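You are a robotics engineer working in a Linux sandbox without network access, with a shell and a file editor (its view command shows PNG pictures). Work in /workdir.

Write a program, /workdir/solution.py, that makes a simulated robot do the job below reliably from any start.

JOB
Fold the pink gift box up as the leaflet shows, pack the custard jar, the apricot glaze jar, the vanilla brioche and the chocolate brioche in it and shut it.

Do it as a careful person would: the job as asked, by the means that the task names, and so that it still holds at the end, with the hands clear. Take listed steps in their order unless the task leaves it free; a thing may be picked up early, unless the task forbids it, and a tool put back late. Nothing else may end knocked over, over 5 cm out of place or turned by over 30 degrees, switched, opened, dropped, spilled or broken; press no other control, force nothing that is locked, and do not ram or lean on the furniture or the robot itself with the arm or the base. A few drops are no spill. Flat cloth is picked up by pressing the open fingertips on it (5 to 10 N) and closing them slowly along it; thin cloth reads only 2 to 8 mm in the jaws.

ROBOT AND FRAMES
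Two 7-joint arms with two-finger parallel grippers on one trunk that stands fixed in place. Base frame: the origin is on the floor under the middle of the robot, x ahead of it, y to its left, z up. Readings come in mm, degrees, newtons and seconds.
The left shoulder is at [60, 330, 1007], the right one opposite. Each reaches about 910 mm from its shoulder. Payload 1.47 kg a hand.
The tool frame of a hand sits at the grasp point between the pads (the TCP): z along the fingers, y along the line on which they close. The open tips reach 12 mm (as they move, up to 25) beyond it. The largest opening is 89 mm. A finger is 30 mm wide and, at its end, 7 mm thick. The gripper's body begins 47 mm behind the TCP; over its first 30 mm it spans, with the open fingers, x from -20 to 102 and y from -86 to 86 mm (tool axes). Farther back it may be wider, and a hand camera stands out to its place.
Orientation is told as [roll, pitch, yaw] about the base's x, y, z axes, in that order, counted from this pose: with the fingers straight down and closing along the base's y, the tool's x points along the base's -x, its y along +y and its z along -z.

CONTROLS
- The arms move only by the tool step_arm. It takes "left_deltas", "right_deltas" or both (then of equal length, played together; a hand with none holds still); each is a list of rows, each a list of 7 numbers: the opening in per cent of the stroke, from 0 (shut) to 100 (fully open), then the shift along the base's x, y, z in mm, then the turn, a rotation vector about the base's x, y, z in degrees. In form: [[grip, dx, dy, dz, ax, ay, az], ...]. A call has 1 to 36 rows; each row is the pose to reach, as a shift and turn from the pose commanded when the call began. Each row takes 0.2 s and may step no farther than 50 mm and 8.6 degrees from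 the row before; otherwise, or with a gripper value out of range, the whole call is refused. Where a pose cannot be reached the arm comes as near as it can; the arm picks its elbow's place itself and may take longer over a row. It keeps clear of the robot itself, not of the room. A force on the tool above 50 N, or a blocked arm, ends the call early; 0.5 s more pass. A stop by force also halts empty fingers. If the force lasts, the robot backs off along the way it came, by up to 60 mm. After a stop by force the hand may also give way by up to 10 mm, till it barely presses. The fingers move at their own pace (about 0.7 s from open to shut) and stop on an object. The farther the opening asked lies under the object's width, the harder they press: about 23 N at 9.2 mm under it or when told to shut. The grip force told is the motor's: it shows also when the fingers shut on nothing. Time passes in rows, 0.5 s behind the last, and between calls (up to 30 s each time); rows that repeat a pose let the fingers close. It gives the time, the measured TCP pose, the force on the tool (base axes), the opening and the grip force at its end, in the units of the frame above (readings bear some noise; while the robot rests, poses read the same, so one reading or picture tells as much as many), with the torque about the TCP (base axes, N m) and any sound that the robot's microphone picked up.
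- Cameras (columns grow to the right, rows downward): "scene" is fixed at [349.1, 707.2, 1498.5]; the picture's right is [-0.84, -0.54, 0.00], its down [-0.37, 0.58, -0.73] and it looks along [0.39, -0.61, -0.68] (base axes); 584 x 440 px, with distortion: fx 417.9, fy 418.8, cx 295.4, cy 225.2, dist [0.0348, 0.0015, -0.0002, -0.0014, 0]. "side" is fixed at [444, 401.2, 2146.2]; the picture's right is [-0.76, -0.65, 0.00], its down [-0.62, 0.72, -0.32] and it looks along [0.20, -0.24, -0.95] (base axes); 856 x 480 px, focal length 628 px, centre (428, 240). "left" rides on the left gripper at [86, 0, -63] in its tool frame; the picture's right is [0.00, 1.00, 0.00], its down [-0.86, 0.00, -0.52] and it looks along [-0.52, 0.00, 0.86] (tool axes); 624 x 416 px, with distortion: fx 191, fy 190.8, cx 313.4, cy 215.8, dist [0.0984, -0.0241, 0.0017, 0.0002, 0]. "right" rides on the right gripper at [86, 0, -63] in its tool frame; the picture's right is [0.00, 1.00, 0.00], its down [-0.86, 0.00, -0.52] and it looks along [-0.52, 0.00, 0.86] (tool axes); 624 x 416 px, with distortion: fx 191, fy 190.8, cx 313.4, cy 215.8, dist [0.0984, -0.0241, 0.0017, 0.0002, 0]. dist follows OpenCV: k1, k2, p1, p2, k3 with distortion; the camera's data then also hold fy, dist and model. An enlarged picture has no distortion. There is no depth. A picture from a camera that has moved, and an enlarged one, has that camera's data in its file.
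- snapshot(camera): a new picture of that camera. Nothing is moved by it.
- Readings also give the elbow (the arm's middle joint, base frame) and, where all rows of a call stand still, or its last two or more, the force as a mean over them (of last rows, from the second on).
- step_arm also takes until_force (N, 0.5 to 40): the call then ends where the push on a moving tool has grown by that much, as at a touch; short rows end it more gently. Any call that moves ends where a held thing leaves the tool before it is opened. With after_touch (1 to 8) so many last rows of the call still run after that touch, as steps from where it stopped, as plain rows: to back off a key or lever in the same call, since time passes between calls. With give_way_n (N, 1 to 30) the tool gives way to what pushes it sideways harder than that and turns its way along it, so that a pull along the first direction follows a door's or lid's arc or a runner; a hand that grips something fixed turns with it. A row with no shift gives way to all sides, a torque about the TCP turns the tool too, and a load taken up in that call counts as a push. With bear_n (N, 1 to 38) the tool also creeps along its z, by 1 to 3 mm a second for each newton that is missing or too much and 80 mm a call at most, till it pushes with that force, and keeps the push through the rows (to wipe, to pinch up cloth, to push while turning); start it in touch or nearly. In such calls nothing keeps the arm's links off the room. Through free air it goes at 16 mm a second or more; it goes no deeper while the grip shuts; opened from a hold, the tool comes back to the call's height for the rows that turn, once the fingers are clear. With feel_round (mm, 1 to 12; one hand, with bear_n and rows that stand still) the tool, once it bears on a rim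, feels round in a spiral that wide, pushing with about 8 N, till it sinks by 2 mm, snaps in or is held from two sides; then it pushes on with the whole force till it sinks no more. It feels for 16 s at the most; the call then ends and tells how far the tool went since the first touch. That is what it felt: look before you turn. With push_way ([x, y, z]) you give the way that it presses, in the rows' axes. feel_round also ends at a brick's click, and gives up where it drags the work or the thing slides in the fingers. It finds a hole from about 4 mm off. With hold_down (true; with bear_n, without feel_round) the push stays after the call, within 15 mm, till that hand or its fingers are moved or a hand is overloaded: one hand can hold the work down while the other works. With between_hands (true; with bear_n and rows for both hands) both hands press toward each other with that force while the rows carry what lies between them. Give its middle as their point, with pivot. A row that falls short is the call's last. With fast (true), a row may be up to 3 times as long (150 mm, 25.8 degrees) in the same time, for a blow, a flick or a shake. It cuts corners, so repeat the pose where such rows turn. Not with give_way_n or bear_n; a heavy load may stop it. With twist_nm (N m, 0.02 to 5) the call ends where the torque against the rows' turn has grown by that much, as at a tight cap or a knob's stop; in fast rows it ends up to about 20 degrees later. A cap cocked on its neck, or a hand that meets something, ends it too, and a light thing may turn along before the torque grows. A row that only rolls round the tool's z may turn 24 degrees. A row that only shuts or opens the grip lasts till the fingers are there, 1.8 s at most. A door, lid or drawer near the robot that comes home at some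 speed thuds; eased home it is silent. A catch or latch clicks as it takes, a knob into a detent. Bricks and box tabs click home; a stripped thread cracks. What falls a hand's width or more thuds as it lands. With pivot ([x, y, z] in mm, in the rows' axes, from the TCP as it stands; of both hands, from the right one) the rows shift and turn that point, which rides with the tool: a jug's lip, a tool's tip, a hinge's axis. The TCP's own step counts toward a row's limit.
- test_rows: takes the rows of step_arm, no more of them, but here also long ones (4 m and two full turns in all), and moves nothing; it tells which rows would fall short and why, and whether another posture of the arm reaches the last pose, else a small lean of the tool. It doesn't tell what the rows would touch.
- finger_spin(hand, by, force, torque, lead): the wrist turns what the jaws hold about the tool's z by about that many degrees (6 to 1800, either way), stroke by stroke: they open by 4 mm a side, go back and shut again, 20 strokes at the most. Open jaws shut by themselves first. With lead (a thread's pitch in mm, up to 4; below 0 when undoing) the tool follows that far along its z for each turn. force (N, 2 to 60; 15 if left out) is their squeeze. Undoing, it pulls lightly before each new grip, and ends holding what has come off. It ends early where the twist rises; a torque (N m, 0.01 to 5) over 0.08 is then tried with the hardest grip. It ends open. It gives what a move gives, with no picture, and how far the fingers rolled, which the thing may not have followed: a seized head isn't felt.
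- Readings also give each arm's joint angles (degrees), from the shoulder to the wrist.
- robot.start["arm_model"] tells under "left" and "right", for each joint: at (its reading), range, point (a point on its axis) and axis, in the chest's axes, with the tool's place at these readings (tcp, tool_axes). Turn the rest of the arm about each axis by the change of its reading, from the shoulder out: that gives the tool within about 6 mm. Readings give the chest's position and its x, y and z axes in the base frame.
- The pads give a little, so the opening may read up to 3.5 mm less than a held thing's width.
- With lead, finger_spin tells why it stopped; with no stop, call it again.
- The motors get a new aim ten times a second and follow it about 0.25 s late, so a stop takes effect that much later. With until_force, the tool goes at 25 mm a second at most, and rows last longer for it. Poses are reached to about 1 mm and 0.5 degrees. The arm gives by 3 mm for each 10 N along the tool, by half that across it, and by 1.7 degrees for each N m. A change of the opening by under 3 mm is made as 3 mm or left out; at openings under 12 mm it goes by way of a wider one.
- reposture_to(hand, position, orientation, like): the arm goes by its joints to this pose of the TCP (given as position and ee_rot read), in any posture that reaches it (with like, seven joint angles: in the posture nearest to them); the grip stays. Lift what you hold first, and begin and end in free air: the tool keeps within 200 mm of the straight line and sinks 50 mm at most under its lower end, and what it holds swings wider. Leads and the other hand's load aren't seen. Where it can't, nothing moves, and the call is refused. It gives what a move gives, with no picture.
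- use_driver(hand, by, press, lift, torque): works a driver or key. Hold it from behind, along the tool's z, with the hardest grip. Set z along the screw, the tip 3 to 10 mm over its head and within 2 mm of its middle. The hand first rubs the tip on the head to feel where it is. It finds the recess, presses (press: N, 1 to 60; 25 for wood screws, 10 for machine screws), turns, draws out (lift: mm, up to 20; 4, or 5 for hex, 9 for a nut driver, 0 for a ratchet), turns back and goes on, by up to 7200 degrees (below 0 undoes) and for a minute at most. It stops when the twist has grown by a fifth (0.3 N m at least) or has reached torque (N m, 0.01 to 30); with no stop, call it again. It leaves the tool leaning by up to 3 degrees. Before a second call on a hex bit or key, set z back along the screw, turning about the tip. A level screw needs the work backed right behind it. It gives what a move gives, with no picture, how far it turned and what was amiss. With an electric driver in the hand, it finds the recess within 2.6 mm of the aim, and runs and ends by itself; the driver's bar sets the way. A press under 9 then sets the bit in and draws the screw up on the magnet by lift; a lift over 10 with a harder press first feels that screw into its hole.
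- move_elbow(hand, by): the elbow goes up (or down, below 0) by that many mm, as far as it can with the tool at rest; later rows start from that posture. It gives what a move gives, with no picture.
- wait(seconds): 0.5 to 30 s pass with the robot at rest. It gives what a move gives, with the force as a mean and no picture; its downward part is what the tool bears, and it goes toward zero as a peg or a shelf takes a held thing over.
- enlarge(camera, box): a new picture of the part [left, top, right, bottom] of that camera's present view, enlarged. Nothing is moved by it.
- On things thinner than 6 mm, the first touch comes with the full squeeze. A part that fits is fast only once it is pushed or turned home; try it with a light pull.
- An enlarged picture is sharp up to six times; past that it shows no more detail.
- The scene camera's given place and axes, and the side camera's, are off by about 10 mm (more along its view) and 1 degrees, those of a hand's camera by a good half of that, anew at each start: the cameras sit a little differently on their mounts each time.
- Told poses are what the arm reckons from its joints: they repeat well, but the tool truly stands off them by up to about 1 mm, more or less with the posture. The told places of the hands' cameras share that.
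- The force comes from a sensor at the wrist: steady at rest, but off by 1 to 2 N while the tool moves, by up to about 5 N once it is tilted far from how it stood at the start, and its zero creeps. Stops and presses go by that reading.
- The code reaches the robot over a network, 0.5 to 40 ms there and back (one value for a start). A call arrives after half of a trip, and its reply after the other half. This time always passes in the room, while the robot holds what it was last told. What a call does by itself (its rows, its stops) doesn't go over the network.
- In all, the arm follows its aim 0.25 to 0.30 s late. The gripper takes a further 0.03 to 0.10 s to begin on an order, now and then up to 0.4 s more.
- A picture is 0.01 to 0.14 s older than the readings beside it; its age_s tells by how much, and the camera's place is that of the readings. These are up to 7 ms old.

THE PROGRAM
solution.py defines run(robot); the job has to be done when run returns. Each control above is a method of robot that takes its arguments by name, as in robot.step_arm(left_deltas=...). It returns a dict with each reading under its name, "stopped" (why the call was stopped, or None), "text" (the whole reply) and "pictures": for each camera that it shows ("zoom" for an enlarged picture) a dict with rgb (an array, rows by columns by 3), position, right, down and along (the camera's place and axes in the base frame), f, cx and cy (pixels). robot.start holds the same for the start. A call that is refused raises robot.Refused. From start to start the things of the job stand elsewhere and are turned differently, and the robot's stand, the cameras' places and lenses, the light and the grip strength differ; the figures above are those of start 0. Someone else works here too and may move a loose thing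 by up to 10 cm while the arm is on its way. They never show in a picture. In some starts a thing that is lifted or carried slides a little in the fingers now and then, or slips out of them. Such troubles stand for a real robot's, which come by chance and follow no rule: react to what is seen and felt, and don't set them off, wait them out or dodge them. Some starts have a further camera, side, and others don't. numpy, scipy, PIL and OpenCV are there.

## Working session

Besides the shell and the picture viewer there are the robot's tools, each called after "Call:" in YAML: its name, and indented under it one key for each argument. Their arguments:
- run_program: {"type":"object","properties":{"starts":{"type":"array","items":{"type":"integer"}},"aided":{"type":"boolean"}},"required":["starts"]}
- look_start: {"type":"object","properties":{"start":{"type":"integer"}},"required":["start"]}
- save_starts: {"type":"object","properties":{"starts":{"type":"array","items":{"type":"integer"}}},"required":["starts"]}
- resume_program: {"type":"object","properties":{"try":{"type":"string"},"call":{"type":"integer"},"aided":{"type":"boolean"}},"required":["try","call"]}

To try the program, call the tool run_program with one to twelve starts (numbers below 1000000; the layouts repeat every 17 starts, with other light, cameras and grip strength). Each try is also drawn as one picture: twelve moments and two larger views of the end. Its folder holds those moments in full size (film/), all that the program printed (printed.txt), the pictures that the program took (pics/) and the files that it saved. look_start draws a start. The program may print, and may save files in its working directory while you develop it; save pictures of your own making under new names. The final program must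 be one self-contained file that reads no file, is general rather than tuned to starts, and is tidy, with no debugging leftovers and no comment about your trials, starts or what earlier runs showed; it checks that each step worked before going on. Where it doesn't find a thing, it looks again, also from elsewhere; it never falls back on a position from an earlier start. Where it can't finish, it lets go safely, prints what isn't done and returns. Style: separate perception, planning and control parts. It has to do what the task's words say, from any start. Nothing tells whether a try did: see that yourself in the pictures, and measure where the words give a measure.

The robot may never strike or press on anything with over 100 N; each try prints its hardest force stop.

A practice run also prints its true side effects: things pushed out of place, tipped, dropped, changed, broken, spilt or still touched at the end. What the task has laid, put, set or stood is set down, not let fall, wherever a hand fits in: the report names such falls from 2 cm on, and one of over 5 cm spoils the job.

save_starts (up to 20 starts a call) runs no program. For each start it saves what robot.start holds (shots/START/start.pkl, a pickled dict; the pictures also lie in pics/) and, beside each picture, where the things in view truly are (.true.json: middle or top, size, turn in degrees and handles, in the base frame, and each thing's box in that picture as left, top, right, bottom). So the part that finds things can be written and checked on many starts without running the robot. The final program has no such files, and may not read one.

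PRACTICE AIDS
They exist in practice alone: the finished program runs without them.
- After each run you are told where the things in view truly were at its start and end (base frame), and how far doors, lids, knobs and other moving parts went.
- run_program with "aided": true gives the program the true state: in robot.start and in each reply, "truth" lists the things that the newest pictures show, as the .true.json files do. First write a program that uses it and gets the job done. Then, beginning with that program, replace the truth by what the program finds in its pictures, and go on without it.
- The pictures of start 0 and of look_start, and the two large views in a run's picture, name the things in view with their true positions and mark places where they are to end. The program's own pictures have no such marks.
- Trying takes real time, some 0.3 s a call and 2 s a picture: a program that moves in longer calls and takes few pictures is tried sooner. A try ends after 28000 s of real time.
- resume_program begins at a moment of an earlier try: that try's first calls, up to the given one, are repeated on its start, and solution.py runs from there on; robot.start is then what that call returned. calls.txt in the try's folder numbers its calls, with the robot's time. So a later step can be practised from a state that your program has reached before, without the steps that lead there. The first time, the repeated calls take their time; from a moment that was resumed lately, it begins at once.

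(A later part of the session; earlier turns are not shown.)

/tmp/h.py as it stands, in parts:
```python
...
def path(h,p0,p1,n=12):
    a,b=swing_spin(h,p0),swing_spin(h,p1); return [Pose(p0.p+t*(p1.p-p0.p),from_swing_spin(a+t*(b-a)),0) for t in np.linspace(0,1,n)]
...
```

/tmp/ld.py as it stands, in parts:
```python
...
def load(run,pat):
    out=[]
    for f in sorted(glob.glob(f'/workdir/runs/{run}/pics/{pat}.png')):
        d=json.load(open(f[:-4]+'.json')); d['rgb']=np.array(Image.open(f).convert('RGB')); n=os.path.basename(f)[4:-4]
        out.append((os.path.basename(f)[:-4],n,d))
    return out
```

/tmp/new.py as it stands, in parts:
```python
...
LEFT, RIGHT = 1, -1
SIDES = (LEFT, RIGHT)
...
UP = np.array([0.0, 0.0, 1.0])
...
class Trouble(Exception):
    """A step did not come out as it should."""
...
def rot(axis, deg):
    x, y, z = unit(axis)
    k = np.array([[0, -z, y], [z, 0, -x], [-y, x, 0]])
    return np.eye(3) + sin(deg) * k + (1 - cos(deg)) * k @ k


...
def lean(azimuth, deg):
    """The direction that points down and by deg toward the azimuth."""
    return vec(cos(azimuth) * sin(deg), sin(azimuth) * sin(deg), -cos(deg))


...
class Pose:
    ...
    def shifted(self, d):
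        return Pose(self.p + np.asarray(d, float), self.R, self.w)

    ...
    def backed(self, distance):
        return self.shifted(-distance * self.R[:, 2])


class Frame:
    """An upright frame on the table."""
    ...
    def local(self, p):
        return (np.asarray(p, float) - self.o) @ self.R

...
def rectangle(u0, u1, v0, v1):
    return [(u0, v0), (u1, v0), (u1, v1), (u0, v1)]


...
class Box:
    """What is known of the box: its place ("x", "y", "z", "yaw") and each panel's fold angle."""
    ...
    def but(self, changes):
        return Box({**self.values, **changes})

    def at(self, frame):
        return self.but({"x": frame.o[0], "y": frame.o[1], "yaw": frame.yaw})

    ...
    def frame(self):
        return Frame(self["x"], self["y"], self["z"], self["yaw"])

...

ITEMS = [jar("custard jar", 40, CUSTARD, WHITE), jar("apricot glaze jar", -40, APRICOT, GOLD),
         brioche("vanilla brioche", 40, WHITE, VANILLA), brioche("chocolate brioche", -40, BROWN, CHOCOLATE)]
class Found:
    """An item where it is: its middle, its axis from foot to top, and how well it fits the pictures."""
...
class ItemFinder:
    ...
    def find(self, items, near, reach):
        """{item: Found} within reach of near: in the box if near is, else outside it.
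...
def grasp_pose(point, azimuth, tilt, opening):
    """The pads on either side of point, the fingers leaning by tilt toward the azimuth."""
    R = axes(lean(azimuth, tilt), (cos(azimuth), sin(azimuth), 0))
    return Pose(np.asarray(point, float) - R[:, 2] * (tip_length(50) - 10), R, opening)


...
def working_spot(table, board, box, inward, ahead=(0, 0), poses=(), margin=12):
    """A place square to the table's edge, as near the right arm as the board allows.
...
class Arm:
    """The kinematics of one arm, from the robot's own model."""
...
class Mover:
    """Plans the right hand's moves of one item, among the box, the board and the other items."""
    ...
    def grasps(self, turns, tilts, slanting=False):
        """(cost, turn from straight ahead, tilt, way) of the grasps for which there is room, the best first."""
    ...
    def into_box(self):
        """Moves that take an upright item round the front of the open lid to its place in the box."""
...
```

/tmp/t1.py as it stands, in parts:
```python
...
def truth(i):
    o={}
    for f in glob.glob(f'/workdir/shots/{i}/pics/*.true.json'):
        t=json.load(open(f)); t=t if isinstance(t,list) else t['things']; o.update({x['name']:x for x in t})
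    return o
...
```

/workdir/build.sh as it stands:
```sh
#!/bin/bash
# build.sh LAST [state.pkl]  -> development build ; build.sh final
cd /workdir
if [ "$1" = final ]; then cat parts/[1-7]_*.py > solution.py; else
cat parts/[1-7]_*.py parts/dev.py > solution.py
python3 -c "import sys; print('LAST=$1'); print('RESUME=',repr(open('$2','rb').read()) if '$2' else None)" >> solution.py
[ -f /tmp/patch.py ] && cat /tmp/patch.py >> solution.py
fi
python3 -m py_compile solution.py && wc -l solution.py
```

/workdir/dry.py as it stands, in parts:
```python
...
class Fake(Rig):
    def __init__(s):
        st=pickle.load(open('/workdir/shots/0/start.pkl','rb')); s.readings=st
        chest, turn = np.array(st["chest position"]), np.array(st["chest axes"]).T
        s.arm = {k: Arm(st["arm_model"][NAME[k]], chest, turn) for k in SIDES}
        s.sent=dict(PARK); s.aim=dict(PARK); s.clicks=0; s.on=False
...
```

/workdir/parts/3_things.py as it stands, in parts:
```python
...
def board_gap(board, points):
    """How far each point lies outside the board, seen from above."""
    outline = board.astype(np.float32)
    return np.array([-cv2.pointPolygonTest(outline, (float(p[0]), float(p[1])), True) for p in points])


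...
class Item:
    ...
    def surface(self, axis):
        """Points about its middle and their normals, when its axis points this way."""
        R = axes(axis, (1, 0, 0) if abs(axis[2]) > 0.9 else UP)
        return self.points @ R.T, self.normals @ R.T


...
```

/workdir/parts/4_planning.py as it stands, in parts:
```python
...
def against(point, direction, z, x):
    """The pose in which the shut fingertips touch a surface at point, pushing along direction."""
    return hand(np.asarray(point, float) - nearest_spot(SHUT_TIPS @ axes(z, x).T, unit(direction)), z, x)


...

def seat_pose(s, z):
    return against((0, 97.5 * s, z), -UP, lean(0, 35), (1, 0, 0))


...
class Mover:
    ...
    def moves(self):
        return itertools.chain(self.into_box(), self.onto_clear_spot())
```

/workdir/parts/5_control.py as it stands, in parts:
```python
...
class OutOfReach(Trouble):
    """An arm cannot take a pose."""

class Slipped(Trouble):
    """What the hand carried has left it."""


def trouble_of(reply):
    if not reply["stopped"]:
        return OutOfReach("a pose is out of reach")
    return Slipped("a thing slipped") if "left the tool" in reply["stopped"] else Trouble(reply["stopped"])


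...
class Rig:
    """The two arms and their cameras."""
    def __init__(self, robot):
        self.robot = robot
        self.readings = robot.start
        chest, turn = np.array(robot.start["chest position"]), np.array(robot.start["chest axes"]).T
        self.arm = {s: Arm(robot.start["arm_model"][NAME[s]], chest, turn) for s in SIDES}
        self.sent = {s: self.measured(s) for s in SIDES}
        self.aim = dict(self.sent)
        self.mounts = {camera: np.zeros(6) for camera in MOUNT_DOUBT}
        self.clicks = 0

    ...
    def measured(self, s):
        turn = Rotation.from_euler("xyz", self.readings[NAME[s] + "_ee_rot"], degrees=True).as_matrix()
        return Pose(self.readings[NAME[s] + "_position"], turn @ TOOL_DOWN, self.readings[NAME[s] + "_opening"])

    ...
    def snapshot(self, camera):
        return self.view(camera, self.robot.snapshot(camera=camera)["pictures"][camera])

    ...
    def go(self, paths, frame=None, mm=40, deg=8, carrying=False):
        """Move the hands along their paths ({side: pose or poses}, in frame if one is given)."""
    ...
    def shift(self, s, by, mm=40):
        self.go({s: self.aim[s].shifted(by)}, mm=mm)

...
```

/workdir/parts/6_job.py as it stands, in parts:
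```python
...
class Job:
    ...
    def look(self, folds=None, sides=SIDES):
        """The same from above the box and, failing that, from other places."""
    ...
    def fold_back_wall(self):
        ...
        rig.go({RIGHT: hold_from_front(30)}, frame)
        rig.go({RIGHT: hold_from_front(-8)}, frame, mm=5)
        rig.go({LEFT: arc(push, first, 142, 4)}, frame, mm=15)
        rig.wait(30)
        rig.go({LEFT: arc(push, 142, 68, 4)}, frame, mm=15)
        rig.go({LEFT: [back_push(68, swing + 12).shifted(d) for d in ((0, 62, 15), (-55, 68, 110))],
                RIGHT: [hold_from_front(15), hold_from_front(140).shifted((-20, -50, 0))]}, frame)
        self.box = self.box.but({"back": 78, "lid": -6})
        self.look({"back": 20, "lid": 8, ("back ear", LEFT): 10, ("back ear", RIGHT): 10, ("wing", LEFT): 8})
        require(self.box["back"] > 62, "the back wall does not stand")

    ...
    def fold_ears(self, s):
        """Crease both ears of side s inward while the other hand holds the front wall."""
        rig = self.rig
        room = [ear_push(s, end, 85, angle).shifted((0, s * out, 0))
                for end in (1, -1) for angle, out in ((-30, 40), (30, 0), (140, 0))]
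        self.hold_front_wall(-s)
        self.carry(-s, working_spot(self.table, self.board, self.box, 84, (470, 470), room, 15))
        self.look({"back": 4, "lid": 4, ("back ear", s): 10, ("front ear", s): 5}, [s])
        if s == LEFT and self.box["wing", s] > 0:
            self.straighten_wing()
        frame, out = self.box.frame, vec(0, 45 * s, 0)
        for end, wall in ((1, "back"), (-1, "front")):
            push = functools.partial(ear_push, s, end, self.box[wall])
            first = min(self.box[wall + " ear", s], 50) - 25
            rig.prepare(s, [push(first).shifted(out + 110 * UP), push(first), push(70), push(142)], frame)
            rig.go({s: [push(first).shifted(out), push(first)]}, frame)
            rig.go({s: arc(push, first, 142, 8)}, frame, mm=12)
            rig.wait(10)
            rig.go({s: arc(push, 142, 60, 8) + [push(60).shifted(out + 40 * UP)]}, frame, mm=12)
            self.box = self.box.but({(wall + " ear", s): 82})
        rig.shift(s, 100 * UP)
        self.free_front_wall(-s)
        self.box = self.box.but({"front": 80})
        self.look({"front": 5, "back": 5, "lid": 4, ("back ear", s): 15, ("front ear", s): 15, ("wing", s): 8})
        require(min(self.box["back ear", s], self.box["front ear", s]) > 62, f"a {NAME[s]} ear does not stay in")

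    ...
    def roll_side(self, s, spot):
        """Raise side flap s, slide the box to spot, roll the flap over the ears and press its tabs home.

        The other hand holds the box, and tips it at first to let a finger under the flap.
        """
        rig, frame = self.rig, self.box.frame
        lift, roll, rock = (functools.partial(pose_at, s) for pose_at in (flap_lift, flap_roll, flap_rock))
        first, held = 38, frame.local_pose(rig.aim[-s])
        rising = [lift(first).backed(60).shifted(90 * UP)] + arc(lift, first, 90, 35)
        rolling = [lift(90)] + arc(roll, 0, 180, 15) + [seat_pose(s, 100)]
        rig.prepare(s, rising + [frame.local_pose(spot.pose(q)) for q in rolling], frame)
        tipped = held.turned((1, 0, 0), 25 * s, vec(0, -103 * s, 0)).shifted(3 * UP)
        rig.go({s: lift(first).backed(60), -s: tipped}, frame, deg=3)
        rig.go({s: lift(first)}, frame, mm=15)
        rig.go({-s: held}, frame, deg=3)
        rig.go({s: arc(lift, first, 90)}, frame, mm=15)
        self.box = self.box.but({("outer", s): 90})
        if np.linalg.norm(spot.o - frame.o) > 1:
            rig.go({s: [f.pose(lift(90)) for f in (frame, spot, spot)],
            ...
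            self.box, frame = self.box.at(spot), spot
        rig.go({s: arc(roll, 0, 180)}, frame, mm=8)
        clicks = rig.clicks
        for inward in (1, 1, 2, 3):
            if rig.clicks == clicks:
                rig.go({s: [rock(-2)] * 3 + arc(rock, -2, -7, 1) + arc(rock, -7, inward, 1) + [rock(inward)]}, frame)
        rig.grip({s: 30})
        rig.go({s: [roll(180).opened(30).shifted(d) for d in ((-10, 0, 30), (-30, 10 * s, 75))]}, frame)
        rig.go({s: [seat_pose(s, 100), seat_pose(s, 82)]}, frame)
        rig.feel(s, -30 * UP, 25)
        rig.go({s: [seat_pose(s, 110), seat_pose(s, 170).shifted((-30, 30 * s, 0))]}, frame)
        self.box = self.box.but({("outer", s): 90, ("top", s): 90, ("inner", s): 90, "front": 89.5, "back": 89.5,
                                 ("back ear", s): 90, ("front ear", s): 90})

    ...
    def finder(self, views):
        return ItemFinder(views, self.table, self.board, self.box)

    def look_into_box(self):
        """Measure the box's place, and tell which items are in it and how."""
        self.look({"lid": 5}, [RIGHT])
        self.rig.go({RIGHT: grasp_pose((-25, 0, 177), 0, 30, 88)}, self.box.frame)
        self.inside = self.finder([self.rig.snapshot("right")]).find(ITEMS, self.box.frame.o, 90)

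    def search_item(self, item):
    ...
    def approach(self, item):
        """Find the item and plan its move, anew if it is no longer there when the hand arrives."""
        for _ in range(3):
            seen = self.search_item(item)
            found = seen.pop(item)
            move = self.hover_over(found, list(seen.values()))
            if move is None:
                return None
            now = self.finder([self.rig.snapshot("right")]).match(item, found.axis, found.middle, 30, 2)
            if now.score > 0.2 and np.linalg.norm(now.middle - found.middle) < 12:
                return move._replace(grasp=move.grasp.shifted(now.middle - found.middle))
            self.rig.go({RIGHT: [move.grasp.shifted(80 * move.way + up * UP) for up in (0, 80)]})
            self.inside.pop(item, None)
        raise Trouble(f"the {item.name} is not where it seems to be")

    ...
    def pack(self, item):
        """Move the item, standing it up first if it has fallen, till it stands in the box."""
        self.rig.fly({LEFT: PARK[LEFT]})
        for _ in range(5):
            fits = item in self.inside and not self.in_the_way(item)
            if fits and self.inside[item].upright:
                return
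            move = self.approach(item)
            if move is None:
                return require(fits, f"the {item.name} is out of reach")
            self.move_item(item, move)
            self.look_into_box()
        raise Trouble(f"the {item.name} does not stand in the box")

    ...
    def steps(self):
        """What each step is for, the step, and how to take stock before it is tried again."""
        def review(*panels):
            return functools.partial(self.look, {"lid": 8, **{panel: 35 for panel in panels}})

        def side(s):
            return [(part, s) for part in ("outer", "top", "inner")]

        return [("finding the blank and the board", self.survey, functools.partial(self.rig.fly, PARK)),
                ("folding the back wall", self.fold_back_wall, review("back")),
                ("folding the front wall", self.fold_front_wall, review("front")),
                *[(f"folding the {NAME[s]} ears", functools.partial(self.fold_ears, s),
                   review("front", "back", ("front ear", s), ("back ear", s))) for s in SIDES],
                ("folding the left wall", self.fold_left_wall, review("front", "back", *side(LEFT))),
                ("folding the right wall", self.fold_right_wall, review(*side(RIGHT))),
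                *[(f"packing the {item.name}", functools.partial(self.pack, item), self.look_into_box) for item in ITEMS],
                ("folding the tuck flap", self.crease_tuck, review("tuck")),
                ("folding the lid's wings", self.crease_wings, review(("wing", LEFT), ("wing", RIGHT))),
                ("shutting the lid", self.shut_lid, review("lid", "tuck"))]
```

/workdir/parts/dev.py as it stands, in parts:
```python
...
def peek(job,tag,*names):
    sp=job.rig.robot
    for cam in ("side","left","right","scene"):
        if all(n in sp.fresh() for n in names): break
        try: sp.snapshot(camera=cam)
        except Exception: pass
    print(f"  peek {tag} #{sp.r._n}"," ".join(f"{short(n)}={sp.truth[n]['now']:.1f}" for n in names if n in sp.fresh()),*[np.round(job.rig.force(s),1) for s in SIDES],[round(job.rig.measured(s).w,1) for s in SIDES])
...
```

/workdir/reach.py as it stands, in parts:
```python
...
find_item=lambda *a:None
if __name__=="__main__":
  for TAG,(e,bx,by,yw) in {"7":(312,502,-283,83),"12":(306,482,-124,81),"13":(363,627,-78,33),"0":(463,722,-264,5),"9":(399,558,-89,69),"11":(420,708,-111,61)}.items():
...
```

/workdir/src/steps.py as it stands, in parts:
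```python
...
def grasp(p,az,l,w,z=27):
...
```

```bash
cd /workdir && python3 - <<'E'
p='parts/5_control.py'; s=open(p).read()
s=s.replace('''class Slipped(Trouble):
    """What the hand carried has left it."""


def trouble_of(reply):
    if not reply["stopped"]:
        return OutOfReach("a pose is out of reach")
    return Slipped("a thing slipped") if "left the tool" in reply["stopped"] else Trouble(reply["stopped"])
''','''def trouble_of(reply):
    return Trouble(reply["stopped"]) if reply["stopped"] else OutOfReach("a pose is out of reach")
''')
open(p,'w').write(s)
p='parts/6_job.py'; s=open(p).read()
s=s.replace('''    def look_into_box(self):
        """Measure the box's place, and tell which items are in it and how."""
        self.look({"lid": 5}, [RIGHT])
        self.rig.go({RIGHT: grasp_pose((-25, 0, 177), 0, 30, 88)}, self.box.frame)
        self.inside = self.finder([self.rig.snapshot("right")]).find(ITEMS, self.box.frame.o, 90)
''','''    def look_into_box(self, item):
        """Measure the box's place and tell which items are in it, from a second place if this one does not show."""
        self.look({"lid": 5}, [RIGHT])
        for point in ((-25, 0, 177), (-40, item.slot[1], 200)):
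            self.rig.go({RIGHT: grasp_pose(point, 0, 30, 88)}, self.box.frame)
            self.inside = self.finder([self.rig.snapshot("right")]).find(ITEMS, self.box.frame.o, 90)
            if item in self.inside:
                break
''')
s=s.replace("            self.look_into_box()\n","            self.look_into_box(item)\n")
s=s.replace('''functools.partial(self.pack, item), self.look_into_box) for item in ITEMS],''','''functools.partial(self.pack, item),
                   functools.partial(self.look_into_box, item)) for item in ITEMS],''')
s=s.replace('''            self.rig.go({RIGHT: [move.grasp.shifted(80 * move.way + up * UP) for up in (0, 80)]})
            self.inside.pop(item, None)
''','''            if item in self.inside:
                return move
            self.rig.go({RIGHT: [move.grasp.shifted(80 * move.way + up * UP) for up in (0, 80)]})
''')
open(p,'w').write(s)
E
cat parts/[1-7]_*.py > /tmp/new.py; ls shots shots/0 | head -40; cat > /tmp/tm.py <<'E'
import pickle,sys,numpy as np,json,glob,time
sys.path.insert(0,'/tmp'); from new import *
st=pickle.load(open('/workdir/shots/0/start.pkl','rb'))
arm=Arm(st["arm_model"]["right"],np.array(st["chest position"]),np.array(st["chest axes"]).T)
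def lay(k):
    T={}
    for f in glob.glob(f'/workdir/shots/{k}/pics/*.true.json'):
        d=json.load(open(f)); d=d if isinstance(d,list) else d.get('things') or d.get('truth')
        for t in d: T[t['name']]=t
    c=np.mean([T[i.name]['centre'][:2] for i in ITEMS],axis=0)
    board=np.array(rectangle(-90,90,-90,90))@rot(UP,T['custard jar']['yaw'])[:2,:2].T+c
    table=Frame(385,0,740,0)
    fold={"front":89.5,"back":89.5,"lid":-14}
    for s in SIDES: fold.update({(p,s):90 for p in("outer","top","inner","front ear","back ear")})
    box=Box(dict(x=500,y=200,z=740,yaw=0,**{k:v for k,v in fold.items() if isinstance(k,str)})).but(fold)
    box=box.at(working_spot(table,board,box.but({("top",RIGHT):0,("inner",RIGHT):0}),118,(490,490),margin=85))
    return T,board,table,box
def tt(q): return round(np.degrees(np.arccos(-q.R[2,2])))
if __name__=='__main__':
  for k in range(17):
    try: T,board,table,box=lay(k)
    except Exception as e: print(k,repr(e)); continue
    F=[Found(i,np.array(T[i.name]['centre'],float),UP,1) for i in ITEMS]; o=f"{k} box y{box['y']:.0f} board v{box.frame.local((*board.mean(0),0))[1]:.0f}"; t=time.time()
    for n,f in enumerate(F):
        m=Mover(arm,table,board,box,f,F[n+1:]); g=m.grasps(range(-80,81,10),[f.item.tilt])
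        o+=f" | {len(list(m.into_box()))} v{box.frame.local(f.middle)[1]:.0f} "+(f"c{g[0][0]:.0f} t{g[0][1]}" if g else "")
    print(o,'%.1fs'%(time.time()-t))
E
python3 /tmp/tm.py
```

```text
shots:
0
1
10
11
12
13
14
15
16
2
3
4
5
6
7
8
9

shots/0:
pics
start.pkl
0 box y120 board v-384 | 4 v-343 c0 t0 | 4 v-424 c0 t0 | 4 v-335 c0 t0 | 4 v-433 c0 t0 0.1s
1 box y160 board v-367 | 4 v-361 c1 t10 | 4 v-373 c0 t0 | 4 v-304 c0 t0 | 4 v-431 c0 t0 0.1s
2 box y220 board v-331 | 4 v-283 c0 t0 | 4 v-378 c0 t0 | 4 v-373 c0 t0 | 4 v-289 c0 t0 0.1s
3 box y235 board v-343 | 4 v-313 c0 t0 | 4 v-374 c0 t0 | 4 v-287 c0 t0 | 4 v-399 c0 t0 0.1s
4 box y190 board v-328 | 4 v-326 c0 t0 | 4 v-329 c3 t40 | 4 v-391 c0 t0 | 4 v-264 c0 t0 0.1s
5 box y130 board v-356 | 4 v-420 c0 t0 | 4 v-293 c0 t0 | 4 v-354 c0 t0 | 4 v-359 c0 t0 0.1s
6 box y120 board v-440 | 4 v-480 c4 t50 | 4 v-400 c6 t80 | 4 v-489 c6 t80 | 4 v-390 c2 t10 0.1s
7 box y120 board v-403 | 4 v-353 c4 t50 | 4 v-453 c1 t10 | 4 v-364 c0 t0 | 4 v-443 c3 t40 0.1s
8 box y120 board v-394 | 4 v-457 c0 t0 | 4 v-331 c0 t0 | 4 v-386 c0 t0 | 4 v-402 c0 t0 0.1s
9 box y245 board v-334 | 4 v-308 c0 t0 | 4 v-360 c0 t0 | 4 v-392 c0 t0 | 4 v-276 c0 t0 0.1s
10 box y120 board v-390 | 4 v-328 c0 t0 | 4 v-452 c0 t0 | 4 v-404 c0 t0 | 4 v-375 c0 t0 0.1s
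11 box y185 board v-296 | 4 v-278 c0 t0 | 4 v-313 c0 t0 | 4 v-357 c0 t0 | 4 v-235 c0 t0 0.1s
12 box y190 board v-314 | 4 v-263 c2 t20 | 4 v-365 c0 t0 | 4 v-276 c0 t0 | 4 v-352 c2 t30 0.1s
13 box y260 board v-338 | 4 v-352 c0 t0 | 4 v-325 c0 t0 | 4 v-401 c0 t0 | 4 v-276 c0 t0 0.1s
14 box y180 board v-336 | 4 v-301 c0 t0 | 4 v-372 c0 t0 | 4 v-389 c0 t0 | 4 v-284 c0 t0 0.1s
15 box y120 board v-356 | 4 v-325 c0 t0 | 4 v-388 c0 t0 | 4 v-301 c0 t0 | 4 v-412 c0 t0 0.1s
16 box y220 board v-362 | 4 v-299 c0 t0 | 4 v-426 c0 t0 | 4 v-354 c0 t0 | 4 v-371 c0 t0 0.1s
```

```bash
cd /workdir && cat > /tmp/tmc.py <<'E'
from tm import *
from multiprocessing import Pool
def one(n):
    r=np.random.default_rng(n); T,board,table,box=lay(n%17); k=r.integers(4); it=ITEMS[k]
    F=[Found(i,np.array(T[i.name]['centre'],float),UP,1) for i in ITEMS[k+1:]]+[Found(i,box.frame.point((*i.slot,25)),UP,1) for i in ITEMS[:k]]
    zone=['in','wall','mid','mid'][n%4]
    for _ in range(200):
        p=box.frame.point({'in':(r.uniform(-33,33),r.uniform(-66,66),0),'wall':(r.uniform(-80,80),r.uniform(-165,-132),0),'mid':(r.uniform(-80,150),r.uniform(-380,-165),0)}[zone])
        if all(np.linalg.norm((p-o.middle)[:2])>52 for o in F) and (zone=='in' or abs(board_gap(board,[p])[0]-10)>15): break
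    else: return None
    rest=r.choice([*it.rests,it.rests[1],it.rests[1]]); ax=lean(r.uniform(0,360),180-rest)
    p[2]=740+(3 if zone=='in' else 12*(board_gap(board,[p])[0]<0))-it.surface(ax)[0][:,2].min()
    f=Found(it,p,ax,1); seq=[]; t=time.time()
    for _ in range(5):
        m=next(Mover(arm,table,board,box,f,F).moves(),None)
        if m is None: seq.append('X'); break
        if abs(box.frame.local(m.away[0].p)[1])<90: seq.append('ok'); break
        a=m.onward[-1].R@m.grasp.R.T@f.axis; tl=np.degrees(np.arccos(np.clip(a[2],-1,1))); rs=min(it.rests,key=lambda x:abs(x-tl))
        seq.append(f"{rs}"+("e" if m.onward[0].w==39 else "")); q=m.away[0].backed(-13).p
        a=lean(np.degrees(np.arctan2(a[1],a[0])),180-rs); f=Found(it,q-3*UP,a,1)
    return zone,int(rest),' '.join(seq),time.time()-t,np.round(box.frame.local(p)[:2]).tolist(),it.name[:3]
R=[r for r in Pool(2).map(one,range(400)) if r]
import collections
for z in('in','wall','mid'):
    print(z,sorted(collections.Counter((r[1],r[2]) for r in R if r[0]==z).items()))
print('max t',max(r[3] for r in R)); print([(r[1],r[2],r[4],r[5]) for r in R if r[0]!='in' and not r[2].endswith('ok')][:25])
E
cd /tmp && time python3 tmc.py
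```

```text
in [((0, '0 ok'), 15), ((0, 'X'), 1), ((72, '0 ok'), 9), ((72, '72 0 ok'), 7), ((72, '72e 0 ok'), 8), ((72, 'X'), 8), ((90, '0 ok'), 4), ((90, '90 0 ok'), 19), ((90, '90 90 0 ok'), 2), ((90, 'X'), 5), ((153, '153 72 0 ok'), 1), ((180, '153 72 0 ok'), 7), ((180, '72 0 ok'), 4), ((180, '90 0 ok'), 7), ((180, '90 90 0 ok'), 1), ((180, 'X'), 2)]
wall [((0, '0 ok'), 14), ((72, '0 ok'), 18), ((72, '72 0 ok'), 7), ((72, '72e 0 ok'), 2), ((90, '0 ok'), 19), ((90, '90 0 ok'), 9), ((90, '90 90 0 ok'), 1), ((90, '90 90 90 90 90'), 1), ((153, '153 72 0 ok'), 5), ((153, '72 0 ok'), 9), ((180, '72 0 ok'), 7), ((180, '90 0 ok'), 8)]
mid [((0, '0 ok'), 1), ((0, 'ok'), 29), ((72, '0 ok'), 51), ((90, '0 ok'), 58), ((90, '90 0 ok'), 4), ((153, '72 0 ok'), 19), ((180, '72 0 ok'), 19), ((180, '90 0 ok'), 19)]
max t 0.8926076889038086
[(90, '90 90 90 90 90', [13.0, -145.0], 'apr')]
real	1m9.503s
user	2m7.541s
sys	0m0.115s
```

```bash
cd /workdir; for f in runs/08[3-7]*/printed.txt; do echo $f $(grep -o "[LR]t=[0-9]*/[0-9]*" $f | awk -F'[=/]' '{printf "%s%s ",$1,$3}'); done | cut -c1-220
```

```text
runs/083_start5/printed.txt
runs/084_start11/printed.txt Lt93 Rt93 Lt93 Lt93 Rt93
runs/085_start11/printed.txt
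runs/086_start11/printed.txt
runs/087_start12/printed.txt Lt93 Lt93 Rt93 Rt93 Rt93 Rt93 Rt93 Rt93 Lt93 Rt93 Rt93 Rt93 Rt93 Rt93
runs/087_start2/printed.txt Lt94 Lt94 Rt93 Rt93 Rt93 Rt93 Rt93 Lt94 Rt93 Lt93 Rt93 Lt93 Rt93 Lt93 Lt93 Lt93 Rt93
runs/087_start4/printed.txt Lt94 Lt94 Rt90 Lt94 Lt93
runs/087_start5/printed.txt Lt93 Lt93 Rt93 Rt93 Rt93 Rt93 Rt93 Lt93 Rt93 Rt93 Rt93 Rt93 Rt93
```

```bash
cd /workdir && cat runs/088_start117/printed.txt; sed -n 225,262p runs/088_start117/calls.txt | cut -c1-200
```

```text
The box is folded, packed and shut.
225 521.0 s enlarge
226 524.4 s step_arm
227 526.1 s step_arm
228 526.2 s test_rows
229 527.6 s step_arm
230 529.3 s step_arm
231 530.3 s step_arm
232 532.9 s step_arm
233 532.9 s test_rows
234 535.5 s step_arm
235 537.0 s step_arm
236 539.6 s step_arm
237 542.6 s step_arm
238 544.8 s step_arm
239 552.6 s step_arm
240 554.2 s step_arm
241 558.9 s step_arm
242 561.6 s step_arm
243 562.8 s step_arm
244 564.0 s step_arm
245 567.1 s step_arm
246 568.2 s step_arm
247 571.0 s step_arm
248 571.1 s test_rows
249 576.9 s step_arm
250 580.9 s step_arm
251 585.7 s reposture_to
252 587.5 s step_arm
253 588.8 s step_arm
254 591.6 s step_arm
255 591.7 s snapshot
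256 591.7 s snapshot
257 591.8 s enlarge
258 596.2 s step_arm
259 597.6 s reposture_to
260 600.6 s step_arm
261 600.6 s snapshot
262 602.1 s step_arm
```

```bash
cd /workdir && python3 - <<'E'
p='parts/4_planning.py'; s=open(p).read()
s=s.replace('''def seat_pose(s, z):
    return against((0, 97.5 * s, z), -UP, lean(0, 35), (1, 0, 0))
''','''SEAT_SPOTS = [(3, 97.5), (-25, 95)]


def seat_pose(s, spot, z):
    """Shut fingertips over a spot (u, outward) on the top of the rolled wall."""
    return against((spot[0], spot[1] * s, z), -UP, lean(0, 35), (1, 0, 0))
''')
open(p,'w').write(s)
p='parts/6_job.py'; s=open(p).read()
s=s.replace("[seat_pose(s, 100)]\n","[seat_pose(s, spot, 100) for spot in SEAT_SPOTS]\n".replace("spot, 100) for spot","seat, 100) for seat"))
s=s.replace('''        rig.go({s: [seat_pose(s, 100), seat_pose(s, 82)]}, frame)
        rig.feel(s, -30 * UP, 25)
        rig.go({s: [seat_pose(s, 110), seat_pose(s, 170).shifted((-30, 30 * s, 0))]}, frame)
''','''        for seat in SEAT_SPOTS:
            rig.go({s: [seat_pose(s, seat, 100), seat_pose(s, seat, 82)]}, frame)
            rig.feel(s, -30 * UP, 25)
            rig.go({s: seat_pose(s, seat, 100)}, frame)
        rig.shift(s, frame.R @ (-15, 30 * s, 70))
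''')
open(p,'w').write(s)
E
cat > /tmp/patch.py <<'E'
RETRY=True
_feel=Rig.feel
def feel(self,s,by,force):
    if force==25: peek(JOB[0],"preseat",("top",s),("inner",s))
    g=_feel(self,s,by,force)
    if force==25: peek(JOB[0],f"seat {g} z{self.measured(s).p[2]:.1f}",("top",s),("inner",s))
    return g
Rig.feel=feel
def fs(f): return f"{f.item.name[:3]} {f.score:.2f} {np.round(f.middle).astype(int).tolist()} t{np.degrees(np.arccos(f.axis[2])):.0f}"
def tr(n):
    t=JOB[0].rig.robot.truth.get(n); return t and f"{np.round(t['centre']).astype(int).tolist()} t{t['tilt']}"
_si=Job.search_item
def search_item(self,item):
    r=_si(self,item); print("   search",fs(r[item]),"true",tr(item.name),"others",len(r)-1); return r
Job.search_item=search_item
_mi=Job.move_item
def move_item(self,item,move):
    tl=lambda q:round(np.degrees(np.arccos(-q.R[2,2])))
    print(f"   move #{self.rig.robot.r._n}",np.round(move.grasp.backed(-13).p).astype(int),"tilt",tl(move.grasp),tl(move.onward[-1]),"to",np.round(move.away[0].backed(-13).p).astype(int)); _mi(self,item,move)
Job.move_item=move_item
_li=Job.look_into_box
def look_into_box(self,item):
    _li(self,item); print("   inside",[f"{f.item.name[:3]} {f.score:.2f} t{np.degrees(np.arccos(f.axis[2])):.0f} {np.round(self.box.frame.local(f.middle)[:2]-f.item.slot)}" for f in self.inside.values()])
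Job.look_into_box=look_into_box
_tell=tell
def tell(job,tag,folds=()):
    if tag=="survey": _tell(job,tag,folds)
E
./build.sh 14
```

```text
2197 solution.py
```

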